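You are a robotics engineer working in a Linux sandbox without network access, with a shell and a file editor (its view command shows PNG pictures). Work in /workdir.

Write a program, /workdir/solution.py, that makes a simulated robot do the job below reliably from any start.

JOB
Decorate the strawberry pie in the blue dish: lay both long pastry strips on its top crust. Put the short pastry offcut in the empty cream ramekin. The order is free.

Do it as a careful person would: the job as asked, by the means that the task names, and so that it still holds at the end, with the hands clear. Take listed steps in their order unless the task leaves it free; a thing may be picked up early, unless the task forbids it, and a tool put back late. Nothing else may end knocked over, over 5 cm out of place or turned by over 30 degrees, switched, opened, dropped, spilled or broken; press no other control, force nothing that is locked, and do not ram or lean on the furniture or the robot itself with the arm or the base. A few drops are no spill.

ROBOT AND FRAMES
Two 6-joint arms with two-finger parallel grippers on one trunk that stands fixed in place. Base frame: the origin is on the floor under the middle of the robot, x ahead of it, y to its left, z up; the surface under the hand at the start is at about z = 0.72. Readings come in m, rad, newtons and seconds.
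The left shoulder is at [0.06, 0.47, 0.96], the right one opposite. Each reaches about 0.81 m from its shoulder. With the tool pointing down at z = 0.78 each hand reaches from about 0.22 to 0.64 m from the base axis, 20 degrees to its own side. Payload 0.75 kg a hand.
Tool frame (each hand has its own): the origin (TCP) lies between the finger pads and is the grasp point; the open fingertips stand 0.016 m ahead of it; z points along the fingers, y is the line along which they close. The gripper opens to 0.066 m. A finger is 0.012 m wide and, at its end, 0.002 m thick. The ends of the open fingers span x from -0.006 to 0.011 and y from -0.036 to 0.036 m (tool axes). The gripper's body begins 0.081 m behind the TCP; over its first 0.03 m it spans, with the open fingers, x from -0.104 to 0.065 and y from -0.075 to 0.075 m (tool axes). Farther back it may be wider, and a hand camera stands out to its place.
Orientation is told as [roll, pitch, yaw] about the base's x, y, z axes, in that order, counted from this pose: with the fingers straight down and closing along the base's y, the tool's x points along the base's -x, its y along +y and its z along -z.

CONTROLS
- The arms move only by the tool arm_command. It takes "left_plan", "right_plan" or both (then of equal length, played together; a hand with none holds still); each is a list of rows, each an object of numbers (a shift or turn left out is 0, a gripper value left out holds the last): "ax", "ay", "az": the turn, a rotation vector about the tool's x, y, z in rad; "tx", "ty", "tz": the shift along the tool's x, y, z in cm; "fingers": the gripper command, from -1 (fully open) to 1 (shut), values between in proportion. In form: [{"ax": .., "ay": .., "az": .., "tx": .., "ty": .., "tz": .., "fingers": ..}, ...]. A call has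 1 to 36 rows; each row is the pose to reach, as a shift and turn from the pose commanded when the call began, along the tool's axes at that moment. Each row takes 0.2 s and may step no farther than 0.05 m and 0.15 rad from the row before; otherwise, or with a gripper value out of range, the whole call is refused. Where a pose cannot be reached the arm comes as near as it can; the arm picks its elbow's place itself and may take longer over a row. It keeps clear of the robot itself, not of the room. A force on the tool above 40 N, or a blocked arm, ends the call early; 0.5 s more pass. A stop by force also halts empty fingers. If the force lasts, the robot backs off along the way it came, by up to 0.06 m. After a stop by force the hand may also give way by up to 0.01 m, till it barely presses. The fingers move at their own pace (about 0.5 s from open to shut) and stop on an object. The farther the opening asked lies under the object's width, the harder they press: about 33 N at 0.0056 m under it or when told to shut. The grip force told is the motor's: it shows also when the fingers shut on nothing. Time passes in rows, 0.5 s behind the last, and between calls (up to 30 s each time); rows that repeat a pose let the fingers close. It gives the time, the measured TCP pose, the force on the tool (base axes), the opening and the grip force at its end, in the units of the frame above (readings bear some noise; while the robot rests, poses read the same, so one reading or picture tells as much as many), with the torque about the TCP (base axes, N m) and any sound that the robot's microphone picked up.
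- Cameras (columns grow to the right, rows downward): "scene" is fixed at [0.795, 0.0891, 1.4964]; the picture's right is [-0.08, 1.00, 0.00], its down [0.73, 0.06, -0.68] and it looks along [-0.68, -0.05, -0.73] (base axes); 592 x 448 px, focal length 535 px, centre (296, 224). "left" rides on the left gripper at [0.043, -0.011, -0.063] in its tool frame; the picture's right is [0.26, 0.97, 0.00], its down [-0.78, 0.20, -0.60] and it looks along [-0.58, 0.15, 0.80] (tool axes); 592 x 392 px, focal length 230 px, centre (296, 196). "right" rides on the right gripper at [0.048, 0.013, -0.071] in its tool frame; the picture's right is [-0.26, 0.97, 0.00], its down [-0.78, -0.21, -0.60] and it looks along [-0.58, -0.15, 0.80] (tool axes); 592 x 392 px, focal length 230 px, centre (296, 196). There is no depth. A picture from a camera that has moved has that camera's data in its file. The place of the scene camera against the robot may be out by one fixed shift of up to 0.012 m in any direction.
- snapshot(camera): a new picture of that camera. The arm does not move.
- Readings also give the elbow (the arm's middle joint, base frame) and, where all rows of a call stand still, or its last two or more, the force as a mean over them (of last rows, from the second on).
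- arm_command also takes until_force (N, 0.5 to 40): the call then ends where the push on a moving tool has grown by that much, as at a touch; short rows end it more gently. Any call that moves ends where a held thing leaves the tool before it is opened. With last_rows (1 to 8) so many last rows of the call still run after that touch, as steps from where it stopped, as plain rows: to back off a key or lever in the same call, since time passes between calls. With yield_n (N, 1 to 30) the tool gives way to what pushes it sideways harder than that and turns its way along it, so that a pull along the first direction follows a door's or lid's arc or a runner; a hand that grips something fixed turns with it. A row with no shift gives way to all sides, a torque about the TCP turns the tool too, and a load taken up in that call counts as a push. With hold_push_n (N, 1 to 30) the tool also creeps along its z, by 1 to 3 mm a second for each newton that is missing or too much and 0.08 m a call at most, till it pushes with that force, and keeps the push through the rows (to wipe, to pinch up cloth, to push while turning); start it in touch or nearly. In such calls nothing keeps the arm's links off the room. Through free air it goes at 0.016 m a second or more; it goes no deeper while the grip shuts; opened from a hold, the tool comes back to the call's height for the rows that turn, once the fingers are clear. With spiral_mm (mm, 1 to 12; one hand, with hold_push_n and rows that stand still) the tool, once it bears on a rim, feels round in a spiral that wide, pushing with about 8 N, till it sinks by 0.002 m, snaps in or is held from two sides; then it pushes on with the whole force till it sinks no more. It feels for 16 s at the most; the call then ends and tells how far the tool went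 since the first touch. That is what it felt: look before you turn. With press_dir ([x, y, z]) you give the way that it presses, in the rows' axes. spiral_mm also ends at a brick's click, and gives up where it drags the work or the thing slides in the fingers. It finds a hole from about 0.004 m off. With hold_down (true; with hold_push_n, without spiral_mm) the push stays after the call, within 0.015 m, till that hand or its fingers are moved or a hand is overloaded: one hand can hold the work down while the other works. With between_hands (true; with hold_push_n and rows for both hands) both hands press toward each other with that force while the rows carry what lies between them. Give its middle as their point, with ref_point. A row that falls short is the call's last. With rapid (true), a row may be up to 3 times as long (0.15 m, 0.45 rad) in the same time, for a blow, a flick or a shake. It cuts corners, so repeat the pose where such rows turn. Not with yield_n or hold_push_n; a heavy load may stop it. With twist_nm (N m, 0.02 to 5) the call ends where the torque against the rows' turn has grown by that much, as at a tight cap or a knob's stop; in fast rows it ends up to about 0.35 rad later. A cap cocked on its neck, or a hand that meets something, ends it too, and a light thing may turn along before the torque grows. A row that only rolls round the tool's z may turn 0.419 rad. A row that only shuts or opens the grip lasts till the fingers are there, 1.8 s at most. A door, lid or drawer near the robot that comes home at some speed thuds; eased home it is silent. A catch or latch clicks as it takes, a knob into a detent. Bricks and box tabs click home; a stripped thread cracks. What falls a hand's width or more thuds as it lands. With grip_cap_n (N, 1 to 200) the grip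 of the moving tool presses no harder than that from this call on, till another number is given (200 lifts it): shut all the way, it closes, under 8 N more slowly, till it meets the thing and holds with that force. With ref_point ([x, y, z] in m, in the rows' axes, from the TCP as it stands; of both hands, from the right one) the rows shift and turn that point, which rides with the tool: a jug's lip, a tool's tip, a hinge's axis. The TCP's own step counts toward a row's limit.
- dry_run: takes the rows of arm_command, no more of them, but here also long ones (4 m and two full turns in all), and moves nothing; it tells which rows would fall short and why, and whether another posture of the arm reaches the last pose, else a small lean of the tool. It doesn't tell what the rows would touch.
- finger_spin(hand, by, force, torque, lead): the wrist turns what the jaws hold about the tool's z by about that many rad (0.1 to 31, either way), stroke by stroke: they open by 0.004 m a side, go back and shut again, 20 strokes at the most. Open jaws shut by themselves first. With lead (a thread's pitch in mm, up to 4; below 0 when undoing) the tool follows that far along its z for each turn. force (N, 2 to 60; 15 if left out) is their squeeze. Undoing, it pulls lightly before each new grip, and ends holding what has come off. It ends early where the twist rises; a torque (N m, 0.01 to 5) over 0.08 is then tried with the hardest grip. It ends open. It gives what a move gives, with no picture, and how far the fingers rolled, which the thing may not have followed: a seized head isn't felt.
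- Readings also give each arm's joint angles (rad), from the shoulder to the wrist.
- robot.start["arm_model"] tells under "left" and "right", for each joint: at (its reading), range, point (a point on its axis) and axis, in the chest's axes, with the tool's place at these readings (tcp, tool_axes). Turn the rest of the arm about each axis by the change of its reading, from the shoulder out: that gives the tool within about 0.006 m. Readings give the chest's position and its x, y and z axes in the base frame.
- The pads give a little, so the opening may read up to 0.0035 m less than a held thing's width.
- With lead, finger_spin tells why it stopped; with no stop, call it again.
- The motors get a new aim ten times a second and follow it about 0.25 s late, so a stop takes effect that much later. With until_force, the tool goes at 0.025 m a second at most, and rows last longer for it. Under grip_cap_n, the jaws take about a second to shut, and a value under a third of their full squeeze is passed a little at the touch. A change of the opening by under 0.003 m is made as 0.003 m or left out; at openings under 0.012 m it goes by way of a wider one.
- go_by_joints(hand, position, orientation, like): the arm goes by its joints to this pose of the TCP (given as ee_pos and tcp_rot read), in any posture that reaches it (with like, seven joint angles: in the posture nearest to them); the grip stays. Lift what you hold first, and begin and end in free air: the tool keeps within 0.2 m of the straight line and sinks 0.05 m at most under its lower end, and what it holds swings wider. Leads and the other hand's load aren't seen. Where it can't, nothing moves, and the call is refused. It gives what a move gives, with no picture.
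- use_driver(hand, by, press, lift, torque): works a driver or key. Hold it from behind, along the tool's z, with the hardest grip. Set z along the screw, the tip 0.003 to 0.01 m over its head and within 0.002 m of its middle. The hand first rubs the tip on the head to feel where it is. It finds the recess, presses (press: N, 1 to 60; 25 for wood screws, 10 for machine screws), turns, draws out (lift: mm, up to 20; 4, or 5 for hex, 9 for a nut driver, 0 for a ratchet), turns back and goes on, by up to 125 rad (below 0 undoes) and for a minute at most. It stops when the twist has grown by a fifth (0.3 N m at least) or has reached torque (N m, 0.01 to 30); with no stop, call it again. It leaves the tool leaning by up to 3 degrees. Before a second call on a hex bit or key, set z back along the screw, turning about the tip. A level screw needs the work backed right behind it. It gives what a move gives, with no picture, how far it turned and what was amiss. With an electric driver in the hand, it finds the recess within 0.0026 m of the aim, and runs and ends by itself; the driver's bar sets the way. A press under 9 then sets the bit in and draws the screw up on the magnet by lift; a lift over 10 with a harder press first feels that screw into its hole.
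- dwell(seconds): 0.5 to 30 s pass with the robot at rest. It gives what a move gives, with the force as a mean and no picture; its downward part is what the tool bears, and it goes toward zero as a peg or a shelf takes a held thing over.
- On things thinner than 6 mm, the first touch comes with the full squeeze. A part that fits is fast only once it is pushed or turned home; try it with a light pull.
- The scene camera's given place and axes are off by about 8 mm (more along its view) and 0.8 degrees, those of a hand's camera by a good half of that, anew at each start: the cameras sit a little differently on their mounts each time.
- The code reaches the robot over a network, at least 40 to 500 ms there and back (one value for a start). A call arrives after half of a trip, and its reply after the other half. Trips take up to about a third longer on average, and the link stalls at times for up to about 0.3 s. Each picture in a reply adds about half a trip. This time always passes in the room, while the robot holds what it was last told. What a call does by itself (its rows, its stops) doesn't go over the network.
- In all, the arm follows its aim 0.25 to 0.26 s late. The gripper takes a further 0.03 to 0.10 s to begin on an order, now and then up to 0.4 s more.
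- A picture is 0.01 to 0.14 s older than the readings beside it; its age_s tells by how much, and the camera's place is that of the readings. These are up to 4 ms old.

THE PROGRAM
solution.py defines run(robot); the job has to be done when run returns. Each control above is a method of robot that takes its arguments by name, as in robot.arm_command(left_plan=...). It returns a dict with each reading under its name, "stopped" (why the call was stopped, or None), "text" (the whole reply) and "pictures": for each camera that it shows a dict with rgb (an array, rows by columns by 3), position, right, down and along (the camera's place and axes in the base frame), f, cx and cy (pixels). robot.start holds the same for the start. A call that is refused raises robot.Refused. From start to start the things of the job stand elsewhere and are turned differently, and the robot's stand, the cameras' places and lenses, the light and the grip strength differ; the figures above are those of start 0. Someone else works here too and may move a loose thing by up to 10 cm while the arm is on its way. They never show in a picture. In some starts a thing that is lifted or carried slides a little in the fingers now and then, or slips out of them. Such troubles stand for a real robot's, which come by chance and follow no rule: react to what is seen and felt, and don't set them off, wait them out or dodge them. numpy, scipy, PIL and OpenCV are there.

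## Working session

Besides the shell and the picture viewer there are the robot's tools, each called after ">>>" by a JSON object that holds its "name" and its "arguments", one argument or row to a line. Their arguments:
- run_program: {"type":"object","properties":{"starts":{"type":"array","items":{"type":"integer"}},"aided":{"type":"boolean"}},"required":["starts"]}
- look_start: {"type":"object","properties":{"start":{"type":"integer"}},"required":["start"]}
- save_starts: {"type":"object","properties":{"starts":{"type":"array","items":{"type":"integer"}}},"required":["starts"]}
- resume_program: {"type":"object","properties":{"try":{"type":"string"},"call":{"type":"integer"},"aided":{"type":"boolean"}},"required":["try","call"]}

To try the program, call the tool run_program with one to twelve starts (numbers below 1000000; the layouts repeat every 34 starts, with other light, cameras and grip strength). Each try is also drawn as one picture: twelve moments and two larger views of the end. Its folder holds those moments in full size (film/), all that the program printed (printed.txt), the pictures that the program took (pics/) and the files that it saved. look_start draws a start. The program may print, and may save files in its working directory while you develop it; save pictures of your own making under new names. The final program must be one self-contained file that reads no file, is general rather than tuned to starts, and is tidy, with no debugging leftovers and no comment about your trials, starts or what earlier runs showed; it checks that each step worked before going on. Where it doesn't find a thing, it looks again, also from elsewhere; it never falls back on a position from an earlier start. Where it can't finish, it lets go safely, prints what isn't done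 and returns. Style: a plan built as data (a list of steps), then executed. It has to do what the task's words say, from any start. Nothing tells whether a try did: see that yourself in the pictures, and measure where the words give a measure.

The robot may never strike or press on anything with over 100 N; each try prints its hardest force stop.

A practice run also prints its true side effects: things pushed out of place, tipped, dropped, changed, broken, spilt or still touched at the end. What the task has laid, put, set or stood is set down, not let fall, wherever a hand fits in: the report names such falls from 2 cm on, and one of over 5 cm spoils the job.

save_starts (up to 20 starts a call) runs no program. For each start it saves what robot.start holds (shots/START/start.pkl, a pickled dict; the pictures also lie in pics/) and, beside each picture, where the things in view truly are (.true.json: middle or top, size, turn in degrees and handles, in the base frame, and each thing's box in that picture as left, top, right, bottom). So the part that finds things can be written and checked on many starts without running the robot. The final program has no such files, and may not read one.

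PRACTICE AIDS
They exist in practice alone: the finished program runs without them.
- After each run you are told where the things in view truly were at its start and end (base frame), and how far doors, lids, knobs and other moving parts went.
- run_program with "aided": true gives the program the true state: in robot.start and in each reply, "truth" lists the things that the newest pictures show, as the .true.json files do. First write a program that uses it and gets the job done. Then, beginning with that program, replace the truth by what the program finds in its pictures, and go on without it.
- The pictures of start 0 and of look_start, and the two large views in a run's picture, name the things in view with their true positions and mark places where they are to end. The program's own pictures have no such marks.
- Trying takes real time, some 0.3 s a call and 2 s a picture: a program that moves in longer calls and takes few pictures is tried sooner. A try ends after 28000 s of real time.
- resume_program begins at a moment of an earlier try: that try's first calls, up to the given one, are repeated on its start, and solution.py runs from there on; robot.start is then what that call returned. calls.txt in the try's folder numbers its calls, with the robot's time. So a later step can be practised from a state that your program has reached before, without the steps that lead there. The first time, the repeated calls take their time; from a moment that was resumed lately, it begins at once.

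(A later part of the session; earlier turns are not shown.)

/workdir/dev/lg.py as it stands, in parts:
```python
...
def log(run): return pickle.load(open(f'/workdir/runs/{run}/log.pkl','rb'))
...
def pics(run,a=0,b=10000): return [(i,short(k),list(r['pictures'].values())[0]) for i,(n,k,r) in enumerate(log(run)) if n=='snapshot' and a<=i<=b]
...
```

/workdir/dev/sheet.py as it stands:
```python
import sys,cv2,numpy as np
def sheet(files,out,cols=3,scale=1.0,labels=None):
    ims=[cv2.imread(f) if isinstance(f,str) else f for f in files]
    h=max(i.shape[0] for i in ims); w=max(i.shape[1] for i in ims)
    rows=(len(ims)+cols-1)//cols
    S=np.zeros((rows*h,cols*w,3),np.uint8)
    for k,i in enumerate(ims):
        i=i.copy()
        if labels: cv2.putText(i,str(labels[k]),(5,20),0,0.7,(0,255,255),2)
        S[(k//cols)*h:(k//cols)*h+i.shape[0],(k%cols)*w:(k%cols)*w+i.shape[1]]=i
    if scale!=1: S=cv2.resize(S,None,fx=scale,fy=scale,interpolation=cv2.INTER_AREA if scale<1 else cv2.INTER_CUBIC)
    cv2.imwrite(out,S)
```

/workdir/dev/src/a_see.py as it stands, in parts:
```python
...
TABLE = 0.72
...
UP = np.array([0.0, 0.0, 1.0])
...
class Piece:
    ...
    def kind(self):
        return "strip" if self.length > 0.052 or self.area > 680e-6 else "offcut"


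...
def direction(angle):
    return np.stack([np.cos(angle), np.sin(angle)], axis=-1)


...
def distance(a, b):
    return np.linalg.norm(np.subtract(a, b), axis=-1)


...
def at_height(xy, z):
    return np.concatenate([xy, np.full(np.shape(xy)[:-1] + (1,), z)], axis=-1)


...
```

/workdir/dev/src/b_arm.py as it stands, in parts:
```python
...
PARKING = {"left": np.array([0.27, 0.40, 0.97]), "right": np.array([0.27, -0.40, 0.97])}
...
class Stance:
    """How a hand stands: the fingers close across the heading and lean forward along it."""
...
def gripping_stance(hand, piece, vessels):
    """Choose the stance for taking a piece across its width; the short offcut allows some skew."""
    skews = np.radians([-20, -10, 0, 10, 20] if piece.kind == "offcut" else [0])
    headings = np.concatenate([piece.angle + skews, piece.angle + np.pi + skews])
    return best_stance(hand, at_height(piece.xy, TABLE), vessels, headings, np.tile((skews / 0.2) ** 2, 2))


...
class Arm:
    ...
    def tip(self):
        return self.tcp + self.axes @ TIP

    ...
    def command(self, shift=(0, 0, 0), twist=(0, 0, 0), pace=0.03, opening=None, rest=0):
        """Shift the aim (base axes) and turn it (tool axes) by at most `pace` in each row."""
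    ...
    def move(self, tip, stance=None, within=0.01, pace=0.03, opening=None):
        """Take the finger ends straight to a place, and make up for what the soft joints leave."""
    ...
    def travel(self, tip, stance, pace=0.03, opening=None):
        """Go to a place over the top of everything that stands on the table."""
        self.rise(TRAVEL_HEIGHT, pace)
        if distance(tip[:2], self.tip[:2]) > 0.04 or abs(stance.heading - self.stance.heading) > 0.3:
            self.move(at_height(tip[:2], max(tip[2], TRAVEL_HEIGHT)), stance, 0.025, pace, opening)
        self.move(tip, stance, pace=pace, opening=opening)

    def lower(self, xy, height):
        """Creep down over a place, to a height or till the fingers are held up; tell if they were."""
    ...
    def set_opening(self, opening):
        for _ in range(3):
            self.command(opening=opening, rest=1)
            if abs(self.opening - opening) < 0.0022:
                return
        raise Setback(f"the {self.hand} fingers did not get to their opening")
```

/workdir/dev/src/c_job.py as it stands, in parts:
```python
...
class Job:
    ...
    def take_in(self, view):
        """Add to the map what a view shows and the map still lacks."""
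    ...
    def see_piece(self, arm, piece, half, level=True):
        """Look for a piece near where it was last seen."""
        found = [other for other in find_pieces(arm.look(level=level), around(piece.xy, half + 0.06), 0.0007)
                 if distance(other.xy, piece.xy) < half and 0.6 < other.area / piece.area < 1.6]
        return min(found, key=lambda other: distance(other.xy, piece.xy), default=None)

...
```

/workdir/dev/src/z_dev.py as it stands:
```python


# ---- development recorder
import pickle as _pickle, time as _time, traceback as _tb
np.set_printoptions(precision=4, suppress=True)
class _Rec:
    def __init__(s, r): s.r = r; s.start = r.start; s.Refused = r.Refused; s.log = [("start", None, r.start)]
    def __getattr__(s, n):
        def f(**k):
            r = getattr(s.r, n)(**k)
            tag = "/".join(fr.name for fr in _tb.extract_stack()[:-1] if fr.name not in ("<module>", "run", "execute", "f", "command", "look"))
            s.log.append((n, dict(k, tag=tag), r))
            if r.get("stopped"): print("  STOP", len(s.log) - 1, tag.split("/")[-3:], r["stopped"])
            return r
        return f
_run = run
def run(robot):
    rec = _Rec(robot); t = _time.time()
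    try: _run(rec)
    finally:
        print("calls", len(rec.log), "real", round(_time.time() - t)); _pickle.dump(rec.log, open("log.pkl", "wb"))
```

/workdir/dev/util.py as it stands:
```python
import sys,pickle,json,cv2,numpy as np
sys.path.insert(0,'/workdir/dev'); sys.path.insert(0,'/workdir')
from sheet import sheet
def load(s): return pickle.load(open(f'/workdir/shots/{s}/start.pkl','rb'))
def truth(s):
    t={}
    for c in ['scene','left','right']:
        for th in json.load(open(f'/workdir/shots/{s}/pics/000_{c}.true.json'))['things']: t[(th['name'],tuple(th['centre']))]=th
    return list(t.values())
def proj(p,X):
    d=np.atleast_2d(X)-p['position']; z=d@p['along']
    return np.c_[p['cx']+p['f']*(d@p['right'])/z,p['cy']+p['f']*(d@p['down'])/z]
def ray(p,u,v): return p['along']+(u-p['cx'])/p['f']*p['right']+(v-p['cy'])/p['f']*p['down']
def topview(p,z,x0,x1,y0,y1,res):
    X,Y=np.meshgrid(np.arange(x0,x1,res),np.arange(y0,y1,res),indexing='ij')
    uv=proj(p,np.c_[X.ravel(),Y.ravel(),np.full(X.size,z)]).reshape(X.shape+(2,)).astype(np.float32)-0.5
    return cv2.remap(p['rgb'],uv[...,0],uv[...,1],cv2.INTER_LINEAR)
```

View /workdir/dev/view/a.png

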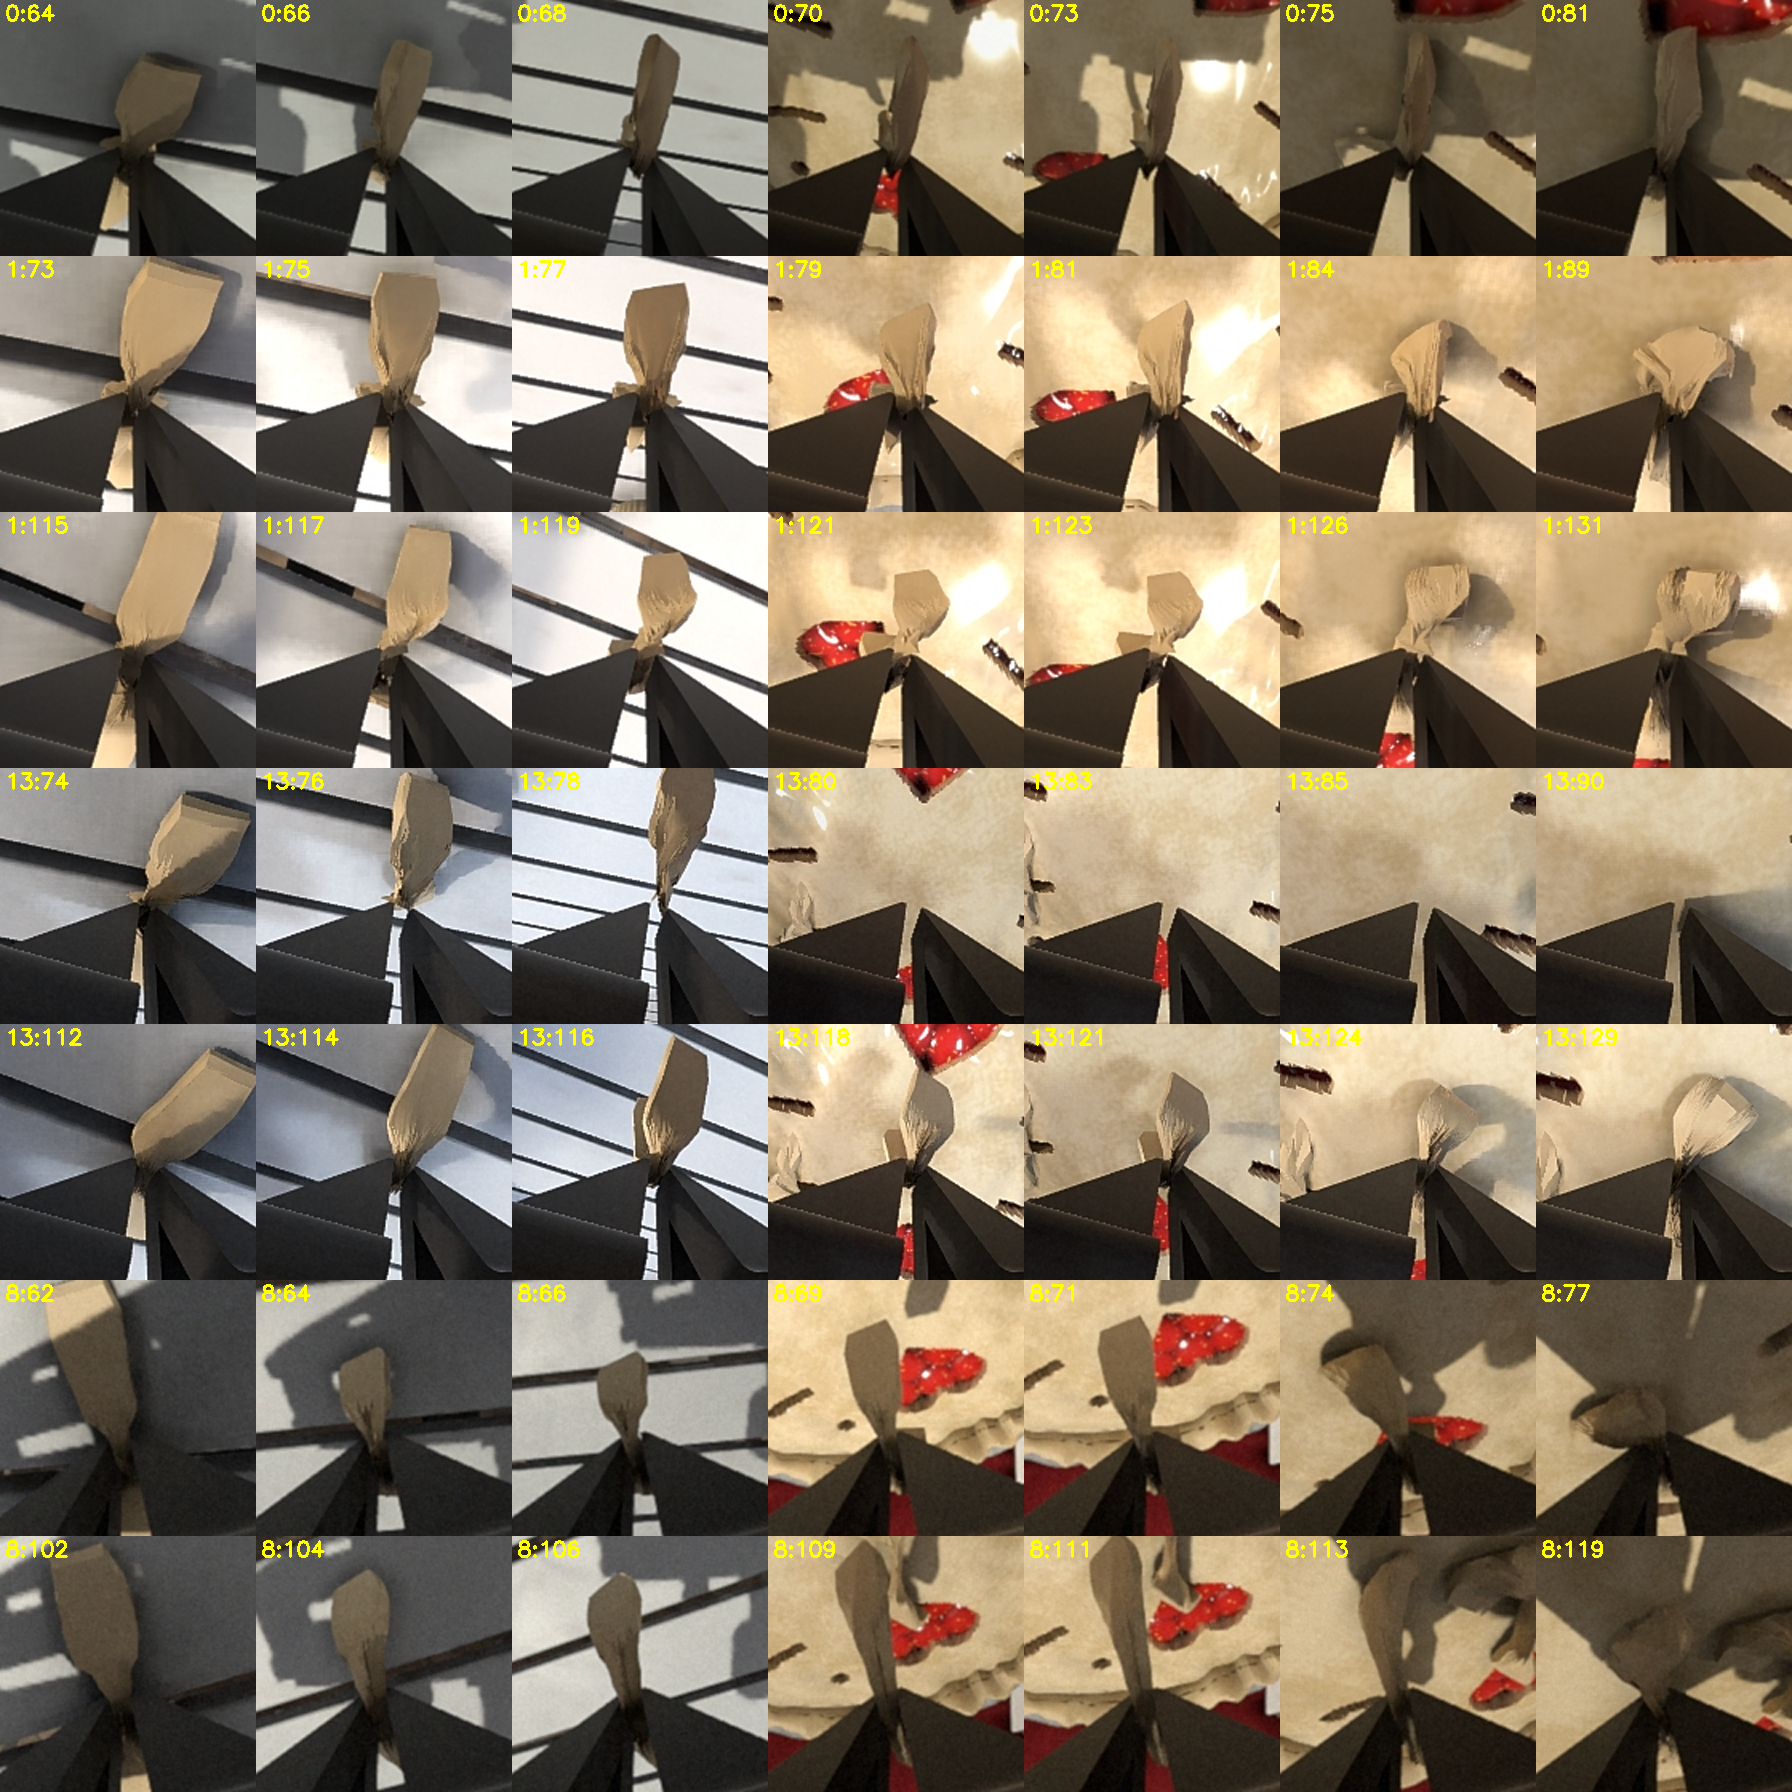

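```bash
cd /workdir && cat > dev/rel.py <<'E'
import sys; sys.path.insert(0,'dev')
from lg import *
ims=[];L=[]
for run in sys.argv[1:]:
    G=log(run); S=[i for i,(n,k,r) in enumerate(G) if n=='snapshot']
    for i,(n,k,r) in enumerate(G):
        if n=='arm_command' and 'set_down/set_opening' in k['tag'] and G[i-1][0]=='snapshot':
            for j in [i-1]+[j for j in S if j>i][:2]:
                p=list(G[j][2]['pictures'].values())[0]; im=p['rgb'][40:220,206:386,::-1].astype(float); im=np.clip(im*230/np.percentile(im,97),0,255).astype(np.uint8)
                ims.append(cv2.resize(im,None,fx=1.6,fy=1.6,interpolation=cv2.INTER_CUBIC)); L.append(f'{run[9:]}:{j}')
sheet(ims,'dev/view/a.png',6,1,L)
E
python3 dev/rel.py 007_start0 007_start1 007_start13 007_start8
```

```text
(no output)
```

View /workdir/dev/view/a.png

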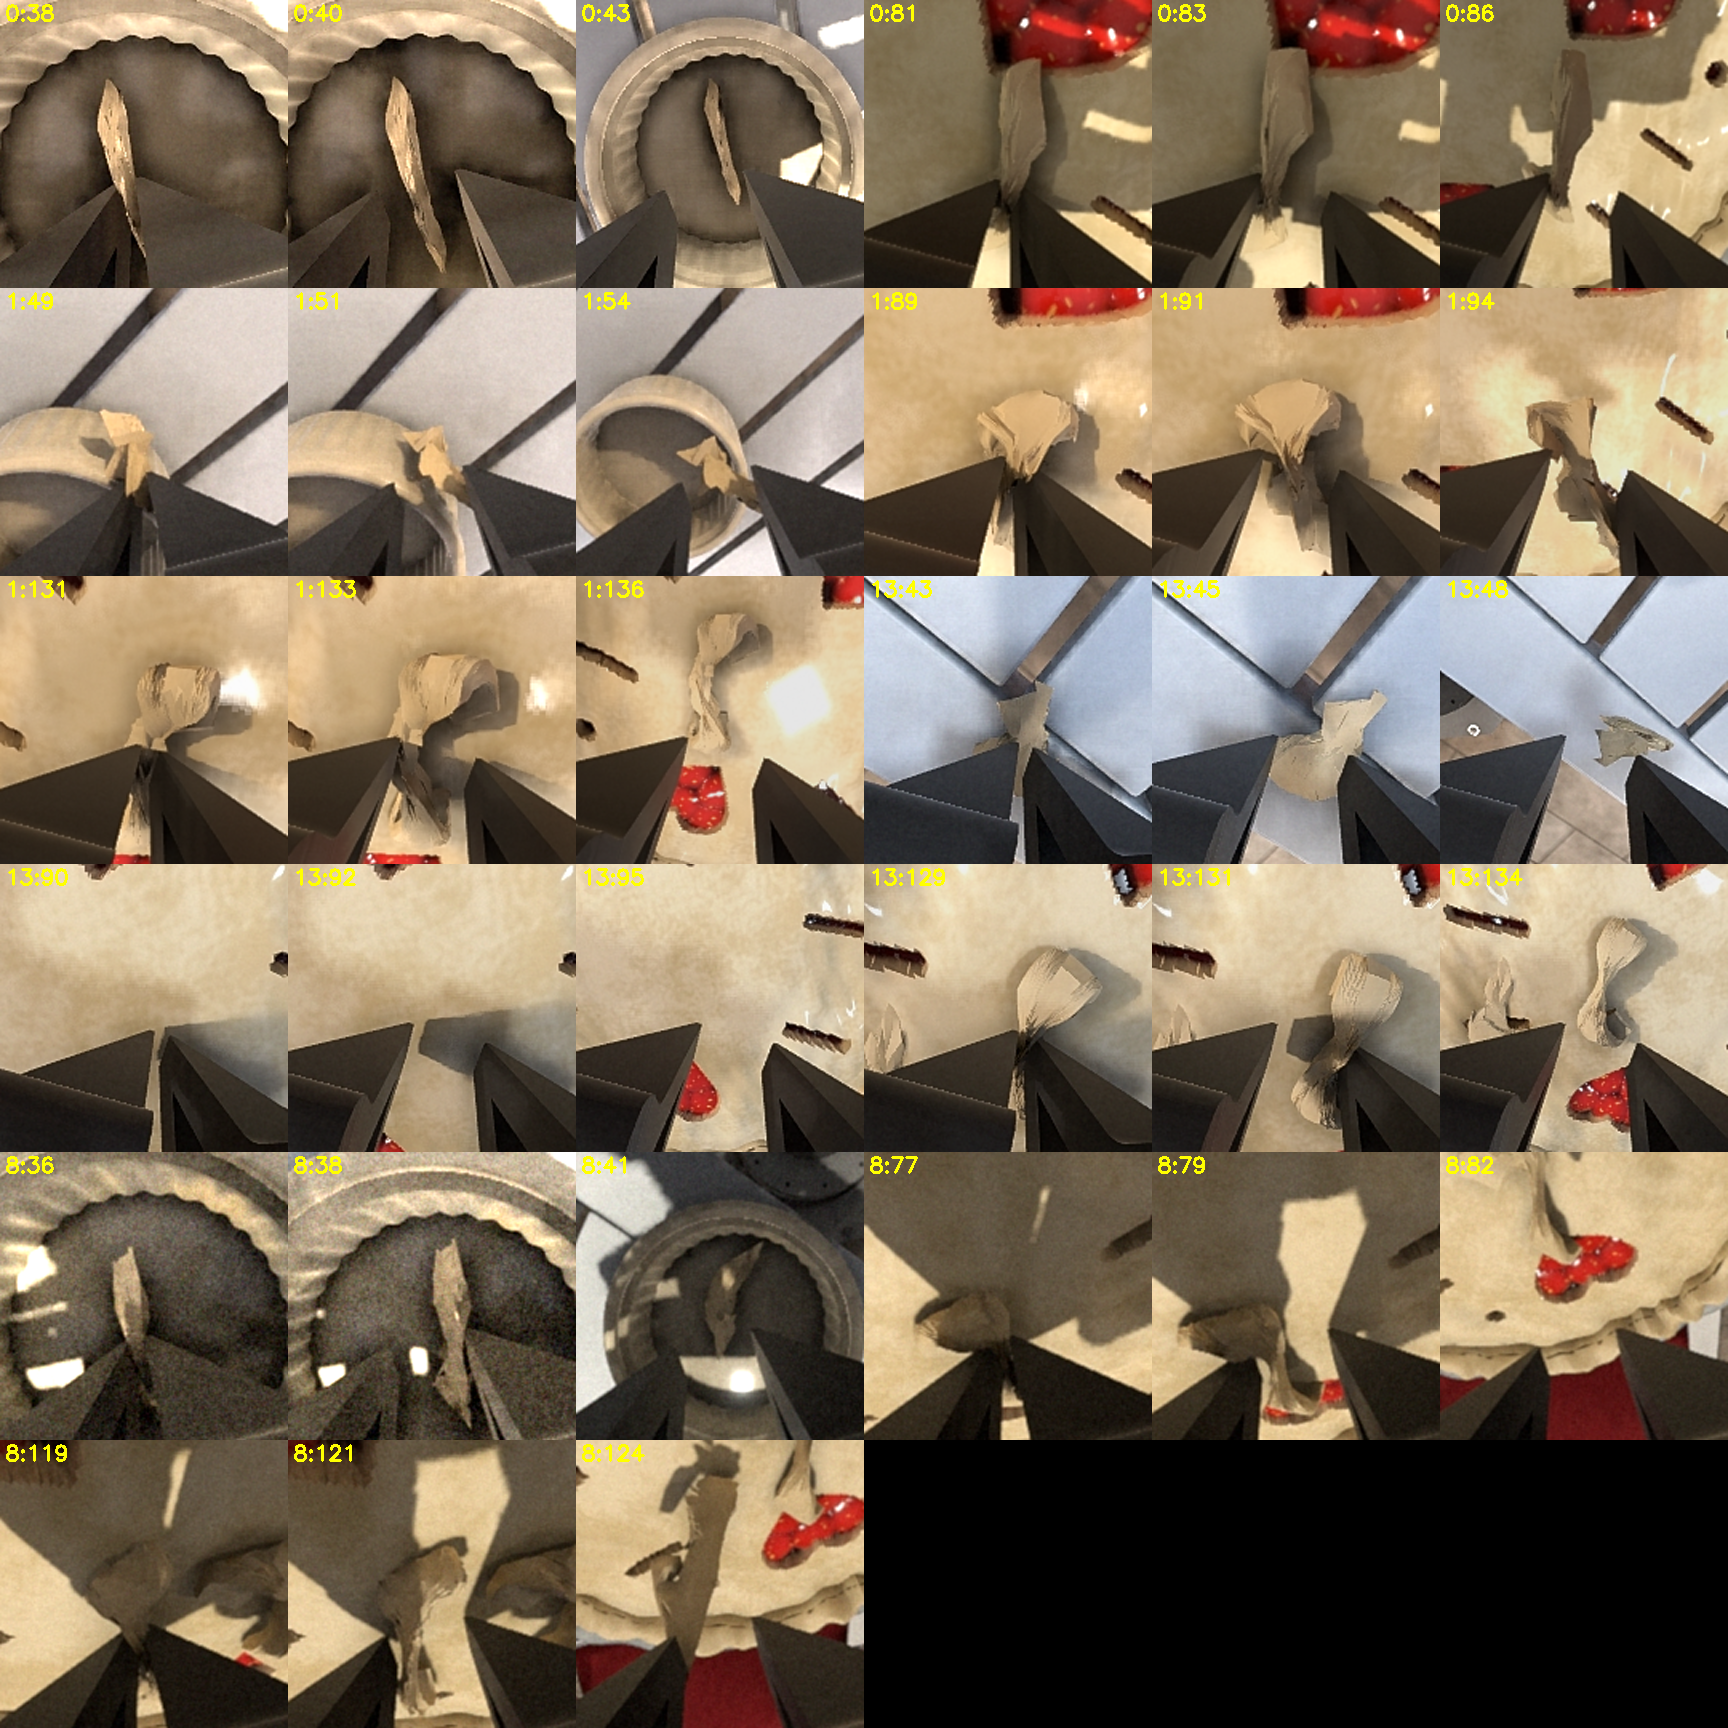

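```bash
cd /workdir && for r in 004_start2 005_start1 005_start3; do echo $r; grep -E "WIDTH|truth|^shut" runs/$r/printed.txt | python3 -c "
import sys,re,numpy as np
out=''
for l in sys.stdin:
    if 'WIDTH' in l: print(out); out=l.strip()
    elif 'truth' in l:
        n=list(map(float,re.findall(r'-?\d+\.?\d*',l))); c=np.array(n[3:15]).reshape(4,3) if len(n)>=16 else np.array(n[3:11]).reshape(4,2)
        out+=' | z%.0f t%.0f L%.0f'%(n[2]*1000,n[-1]*1000,np.linalg.norm(c-np.roll(c,1,0),axis=1).max()*1000)
    else: out+=' w'+l.split(' w ')[1].split()[0]
print(out)"; done; python3 dev/lg.py 007_start1 calls 62 73 | cut -c1-130; python3 dev/lg.py 007_start13 calls 62 74 | cut -c1-130; python3 -c "
import sys; sys.path.insert(0,'dev')
from util import *
for t in truth(0):
    if 'pastry' in t['name']: print(t)"
```

```text
004_start2
 w0.0
005_start1

WIDTH 0.009 | z722 t724 L72 w0.0096 | z722 t726 L76 | z722 t728 L76 | z722 t728 L76 | z722 t728 L76 | z722 t728 L76 | z722 t728 L76 | z722 t728 L76 | z722 t728 L76
WIDTH 0.007 | z722 t724 L68 w0.0063 | z722 t728 L70 | z733 t747 L69 | z801 t820 L61 | z825 t848 L59 | z791 t809 L52 | z780 t786 L56 | z779 t785 L55 | z779 t785 L56
005_start3

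WIDTH 0.008 | z722 t724 L72 w0.009 | z722 t727 L75 | z723 t729 L76 | z723 t729 L76 | z723 t729 L76 | z723 t729 L76 | z723 t729 L76 | z723 t729 L76 | z723 t729 L76
WIDTH 0.0055 | z722 t724 L68 w0.0054 | z722 t728 L69 | z742 t758 L62 | z812 t832 L55 | z836 t858 L52 | z798 t819 L50 | z781 t790 L55 | z781 t789 L55 | z781 t789 L55
62 pick_up/move l 3 [-12.1  -2.3  29. ] t 81.9 [0.451, 0.0337, 0.7537] F [-15.3, 14.1, 5.1] 0.034 
63 snap
64 pick_up/lower l 1 [2.6 0.6 6.9] t 83.6 [0.4523, 0.0329, 0.747] F [-12.5, 11.7, 6.5] 0.034 
65 pick_up/lower l 1 [ 1.7 -0.2  3.6] t 84.6 [0.4526, 0.0329, 0.7433] F [-10.1, 10.5, 6.1] 0.034 
66 pick_up/lower l 1 [ 1.  -0.4  1.9] t 85.7 [0.4528, 0.0329, 0.7416] F [-8.8, 8.7, 6.4] 0.034 
67 pick_up/lower l 1 [ 1.  -0.5  1.8] t 86.7 [0.4524, 0.0331, 0.7398] F [-10.7, 9.8, 6.2] 0.034 
68 pick_up/lower l 1 [ 0.9 -0.3  1.8] t 87.8 [0.4534, 0.0321, 0.74] F [-3.7, 4.0, 7.4] 0.034 
69 pick_up/lower l 1 [0.7 0.  1.9] t 88.8 [0.4536, 0.0321, 0.7399] F [-0.9, 4.3, 9.1] 0.0343 
70 _run_code/pick_up l 1 [-3.  -0.1 -7.4] t 89.9 [0.4535, 0.0322, 0.7399] F [2.2, -2.0, 1.6] 0.034 
71 snap
72 pick_up/set_opening l 2 [0. 0. 0.] t 92.4 [0.4505, 0.0317, 0.7398] F [-7.0, 5.8, 4.0] 0.004 
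73 snap
62 pick_up/move l 3 [ 0.1 17.6 85.3] t 88.8 [0.6219, 0.2344, 0.7717] F [-14.2, 4.7, 6.9] 0.034 
63 snap
64 pick_up/move l 4 [-24.5  -0.7  38.4] t 91.0 [0.6526, 0.2043, 0.7533] F [-20.5, 7.0, 6.1] 0.034 
65 snap
66 pick_up/lower l 1 [ 4.9 -1.6  5.9] t 92.5 [0.6506, 0.2028, 0.7457] F [-11.9, 5.0, 6.4] 0.034 
67 pick_up/lower l 1 [ 2.6 -0.3  2.9] t 93.6 [0.6502, 0.2029, 0.7413] F [-17.8, 7.6, 7.3] 0.034 
68 pick_up/lower l 1 [ 1.4 -0.2  1.5] t 94.6 [0.6504, 0.2025, 0.7399] F [-13.1, 5.4, 6.6] 0.034 
69 pick_up/lower l 1 [ 1.6 -0.2  1.3] t 95.7 [0.6506, 0.2024, 0.7399] F [-18.5, 7.0, 9.8] 0.034 
70 pick_up/lower l 1 [1.1 0.  1.7] t 96.9 [0.6513, 0.2023, 0.7399] F [-15.5, 7.2, 10.8] 0.034 
71 _run_code/pick_up l 1 [-4.5 -0.1 -6.6] t 97.9 [0.6515, 0.2023, 0.7398] F [11.9, -2.5, -0.1] 0.034 
72 snap
73 pick_up/set_opening l 2 [0. 0. 0.] t 100.2 [0.6482, 0.1973, 0.7404] F [10.1, -3.7, 1.4] 0.0036 
74 snap
{'name': 'pastry offcut', 'centre': [0.379, -0.07, 0.722], 'corners': [[0.384, -0.088, 0.722], [0.378, -0.055, 0.721], [0.374, -0.054, 0.721], [0.384, -0.088, 0.722]], 'top_z': 0.724, 'box': [329, 111, 348, 123]}
{'name': 'pastry strip', 'centre': [0.349, 0.028, 0.722], 'corners': [[0.36, -0.004, 0.721], [0.35, 0.066, 0.721], [0.34, 0.066, 0.722], [0.348, -0.006, 0.723]], 'top_z': 0.724, 'box': [372, 68, 422, 96]}
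{'name': 'pastry strip', 'centre': [0.449, 0.035, 0.722], 'corners': [[0.459, 0.062, 0.723], [0.445, 0.064, 0.722], [0.442, -0.004, 0.721], [0.453, 0.0, 0.721]], 'top_z': 0.724}
```

```bash
cd /workdir && cat > dev/src/bench.py <<'E'


def _state(arm, name, near):
    r = arm.robot.snapshot(camera=arm.hand)
    T = [t for t in r["truth"] if t["name"] == name]
    if not T: return "--"
    t = min(T, key=lambda t: distance(t["centre"][:2], near)); c = np.array(t["corners"])
    return "z%.0f t%.0f L%.0f" % (t["centre"][2] * 1000 - 720, t["top_z"] * 1000 - 720, distance(c, np.roll(c, 1, 0)).max() * 1000)


def run(robot):
    rng = np.random.default_rng(int(abs(robot.start["left_ee_pos"][0]) * 1e4) + SEED)
    job = Job(robot); job.take_in(job.scene)
    for piece in sorted(job.loose, key=lambda p: p.area):
        if piece.kind not in KINDS: continue
        hand = min(job.arms, key=lambda h: gripping_stance(h, piece, job.vessels).strain + (h == "left") * 0.5)
        arm = job.arms[hand]; name = "pastry " + piece.kind
        for h, o in job.arms.items():
            if h != hand: o.travel(PARKING[h], Stance(0.0, 0.0))
        stance = gripping_stance(hand, piece, job.vessels)
        V = variant(rng, piece, stance); stance = replace(stance, lean=np.radians(V["lean"]))
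        arm.travel(at_height(piece.xy - (0.06 * np.tan(stance.lean)) * direction(stance.heading), TABLE + 0.06), stance, opening=0.028)
        piece = job.see_piece(arm, piece, 0.06) or piece
        stance = replace(gripping_stance(hand, piece, job.vessels), lean=stance.lean)
        arm.move(at_height(piece.xy, TABLE + 0.018), stance, within=0.005, pace=0.015)
        piece = job.see_piece(arm, piece, 0.03, False) or piece
        try: print(piece.kind[0], "%.2f" % piece.xy[0], " ".join(f"{k}={v}" for k, v in V.items()), "::", " | ".join(trial(arm, piece, V, lambda: _state(arm, name, piece.xy))))
        except Setback as e: print(e)
        arm.command(opening=0.06)
E
cat > dev/src/v1.py <<'E'

SEED = 1; KINDS = ("strip", "offcut")
def variant(rng, piece, stance):
    return dict(lean=round(np.degrees(stance.lean)), w=float(rng.choice([6.5, 7.5] if piece.kind == "strip" else [5, 6])))
def trial(arm, piece, V, state):
    out = []
    arm.lower(piece.xy, TABLE - 0.01); arm.command(-0.002 * UP); z0 = arm.tip[2]
    arm.command(0.008 * UP)
    arm.set_opening(V["w"] / 1000); out.append("z0 %.1f w%.1f " % (z0 * 1000 - 720, arm.opening * 1000) + state())
    arm.command(0.07 * UP, pace=0.008); out.append("up%.0f " % (arm.tip[2] * 1000 - 720) + state())
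    side = 0.1 * direction(arm.stance.heading + np.pi / 2) * np.sign(direction(arm.stance.heading + np.pi / 2)[0] * -1)
    arm.command(np.r_[side, 0], pace=0.02, rest=5); arm.command(np.r_[-side, 0], pace=0.02, rest=5); out.append("w%.1f " % (arm.opening * 1000) + state())
    arm.move(at_height(piece.xy, TABLE + 0.02), within=0.006, pace=0.01); arm.lower(piece.xy, z0 + 0.004)
    arm.set_opening(0.024); out.append("open " + state())
    arm.command(0.06 * UP, pace=0.01); out.append("up%.0f " % (arm.tip[2] * 1000 - 720) + state())
    return out
E
cat > dev/bench.sh <<'E'
#!/bin/bash
cd /workdir/dev/src; cat a_see.py b_arm.py c_job.py bench.py $1.py z_dev.py > /workdir/solution.py; python3 -m py_compile /workdir/solution.py; rm -rf /workdir/__pycache__; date
E
chmod +x dev/bench.sh; dev/bench.sh v1
```

```text
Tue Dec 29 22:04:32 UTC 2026
```

>>> {"name": "run_program", "arguments": {
  "starts": [0,1,2,3],
  "aided": true
}}

```text
start 0: the program ran to its end; ended at 118 s after 97 calls; force stops 0; side effects: none; picture: runs/008_start0/film.png
truly, at the start (base frame, m): pastry offcut middle [0.379, -0.07, 0.722]; ramekin middle [0.255, -0.263, 0.743], turned -52.0 degrees; pastry strip middle [0.349, 0.028, 0.722]; strawberry pie middle [0.372, 0.337, 0.753]; pastry strip middle [0.449, 0.035, 0.722]; pie dish middle [0.372, 0.334, 0.751], turned 0.0 degrees; baking sheet middle [0.39, 0.33, 0.729], turned 0.0 degrees
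truly, at the end (base frame, m): pastry offcut middle [0.347, -0.058, 0.726]; ramekin middle [0.255, -0.263, 0.743], turned -52.0 degrees; pastry strip middle [0.356, 0.028, 0.726]; strawberry pie middle [0.372, 0.337, 0.753]; pastry strip middle [0.449, 0.03, 0.724]; pie dish middle [0.372, 0.334, 0.751], turned 0.0 degrees; baking sheet middle [0.39, 0.33, 0.729], turned 0.0 degrees
o 0.38 lean=3 w=6.0 :: z0 2.9 w6.3 z2 t5 L34 | up50 z49 t53 L33 | w6.3 z69 t75 L33 | open z4 t11 L32 | up44 z33 t51 L36
s 0.45 lean=21 w=7.5 :: z0 2.2 w7.3 z2 t6 L68 | up45 z32 t51 L58 | w7.3 z44 t76 L50 | open z4 t10 L37 | up43 z4 t10 L37
s 0.35 lean=6 w=7.5 :: z0 0.2 w7.1 z2 t7 L73 | up46 z35 t53 L39 | w6.9 z57 t76 L35 | open z7 t13 L49 | up38 z6 t12 L50
calls 98 real 419

start 1: the program ran to its end; ended at 144 s after 98 calls; force stops 0; side effects: none; picture: runs/008_start1/film.png
truly, at the start (base frame, m): pastry offcut middle [0.379, -0.07, 0.722]; ramekin middle [0.327, -0.271, 0.743], turned -156.0 degrees; pastry strip middle [0.349, 0.028, 0.722]; strawberry pie middle [0.372, 0.337, 0.753]; pastry strip middle [0.449, 0.035, 0.722]; pie dish middle [0.372, 0.334, 0.751], turned 0.0 degrees; baking sheet middle [0.39, 0.33, 0.729], turned 0.0 degrees
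truly, at the end (base frame, m): pastry offcut middle [0.379, -0.07, 0.723]; ramekin middle [0.327, -0.271, 0.743], turned -156.0 degrees; pastry strip middle [0.351, 0.026, 0.728]; strawberry pie middle [0.372, 0.337, 0.753]; pastry strip middle [0.445, 0.036, 0.723]; pie dish middle [0.372, 0.334, 0.751], turned 0.0 degrees; baking sheet middle [0.39, 0.33, 0.729], turned 0.0 degrees
o 0.38 lean=3 w=5.0 :: z0 2.8 w5.0 z2 t8 L34 | up51 z50 t57 L37 | w5.0 z68 t75 L37 | open z3 t10 L42 | up43 z3 t10 L42
s 0.45 lean=24 w=6.5 :: z0 4.1 w6.6 z2 t6 L68 | up52 z38 t54 L55 | w6.3 z54 t73 L48 | open z3 t7 L68 | up43 z3 t7 L66
s 0.35 lean=9 w=6.5 :: z0 1.1 w6.9 z2 t7 L73 | up49 z38 t56 L37 | w6.6 z55 t75 L32 | open z8 t15 L48 | up41 z8 t15 L47
calls 99 real 459

start 2: the program ran to its end; ended at 145 s after 104 calls; force stops 0; side effects: none; picture: runs/008_start2/film.png
truly, at the start (base frame, m): pastry offcut middle [0.379, -0.07, 0.722]; ramekin middle [0.354, -0.291, 0.743], turned -179.0 degrees; pastry strip middle [0.349, 0.028, 0.722]; strawberry pie middle [0.372, 0.337, 0.753]; pastry strip middle [0.449, 0.035, 0.722]; pie dish middle [0.372, 0.334, 0.751], turned 0.0 degrees; baking sheet middle [0.39, 0.33, 0.729], turned 0.0 degrees
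truly, at the end (base frame, m): pastry offcut middle [0.382, -0.071, 0.723]; ramekin middle [0.354, -0.291, 0.743], turned -179.0 degrees; pastry strip middle [0.35, 0.029, 0.727]; strawberry pie middle [0.372, 0.337, 0.753]; pastry strip middle [0.437, 0.05, 0.722]; pie dish middle [0.372, 0.334, 0.751], turned 0.0 degrees; baking sheet middle [0.39, 0.33, 0.729], turned 0.0 degrees; dough ball middle [0.555, -0.668, 0.753]
o 0.38 lean=0 w=5.0 :: z0 2.5 w5.4 z2 t7 L34 | up53 z53 t60 L37 | w4.8 z72 t80 L40 | open z5 t12 L42 | up45 z3 t9 L42
s 0.44 lean=21 w=7.5 :: z0 -3.4 w7.5 z2 t6 L68 | up42 z2 t6 L81 | w7.8 z2 t6 L81 | open z2 t5 L79 | up34 z2 t5 L79
s 0.35 lean=9 w=6.5 :: z0 -1.0 w5.8 z2 t7 L74 | up46 z36 t56 L37 | w5.8 z54 t76 L32 | open z7 t14 L46 | up40 z7 t14 L46
calls 105 real 380

start 3: the program ran to its end; ended at 125 s after 98 calls; force stops 0; side effects: none; picture: runs/008_start3/film.png
truly, at the start (base frame, m): pastry offcut middle [0.379, -0.07, 0.722]; ramekin middle [0.28, -0.134, 0.743], turned 69.0 degrees; pastry strip middle [0.349, 0.028, 0.722]; strawberry pie middle [0.372, 0.337, 0.753]; pastry strip middle [0.449, 0.035, 0.722]; pie dish middle [0.372, 0.334, 0.751], turned 0.0 degrees; baking sheet middle [0.39, 0.33, 0.729], turned 0.0 degrees
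truly, at the end (base frame, m): pastry offcut middle [0.347, -0.08, 0.722]; ramekin middle [0.28, -0.134, 0.743], turned 69.0 degrees; pastry strip middle [0.348, 0.027, 0.727]; strawberry pie middle [0.372, 0.337, 0.753]; pastry strip middle [0.44, 0.036, 0.723]; pie dish middle [0.372, 0.334, 0.751], turned 0.0 degrees; baking sheet middle [0.39, 0.33, 0.729], turned 0.0 degrees
o 0.38 lean=3 w=5.0 :: z0 2.0 w4.3 z1 t8 L36 | up50 z38 t60 L45 | w5.0 z54 t86 L62 | open z2 t5 L92 | up42 z36 t48 L88
  STOP 50 ['_run_module_as_main', '_run_code', 'trial'] stopped in row 4 (left hand): the held thing left the tool; the commanded pose is now the measured one
s 0.45 lean=24 w=7.5 :: z0 3.0 w7.9 z2 t5 L68 | up7 z4 t10 L69 | w6.8 z6 t16 L81 | open z3 t9 L77 | up41 z3 t8 L78
s 0.35 lean=9 w=7.5 :: z0 1.1 w6.8 z2 t7 L74 | up51 z39 t57 L39 | w6.5 z54 t74 L34 | open z7 t14 L49 | up46 z7 t14 L49
calls 99 real 489
```

```bash
cd /workdir && cat > dev/bp.py <<'E'
import sys; sys.path.insert(0,'dev')
from lg import *
# rows of bench pictures: the last look before the pinch and the five states
ims=[];L=[]
for spec in sys.argv[1:]:
    run,which=spec.split(':'); P=pics(run); groups=[]
    for j,(i,t,p) in enumerate(P):
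        if '_state' in t and '_state' not in P[j-1][1]: groups.append([P[j-1]])
        if '_state' in t: groups[-1].append(P[j])
    n=max(map(len,groups))
    for g in which:
        for i,t,p in groups[int(g)]:
            im=p['rgb'][30:210,206:386,::-1].astype(float); im=np.clip(im*230/np.percentile(im,97),0,255).astype(np.uint8)
            ims.append(cv2.resize(im,None,fx=1.6,fy=1.6,interpolation=cv2.INTER_CUBIC)); L.append(f'{run[9:]}:{i}')
sheet(ims,'dev/view/a.png',n,1,L)
E
python3 dev/bp.py 008_start0:02 008_start3:01 008_start2:1
```

```text
(no output)
```

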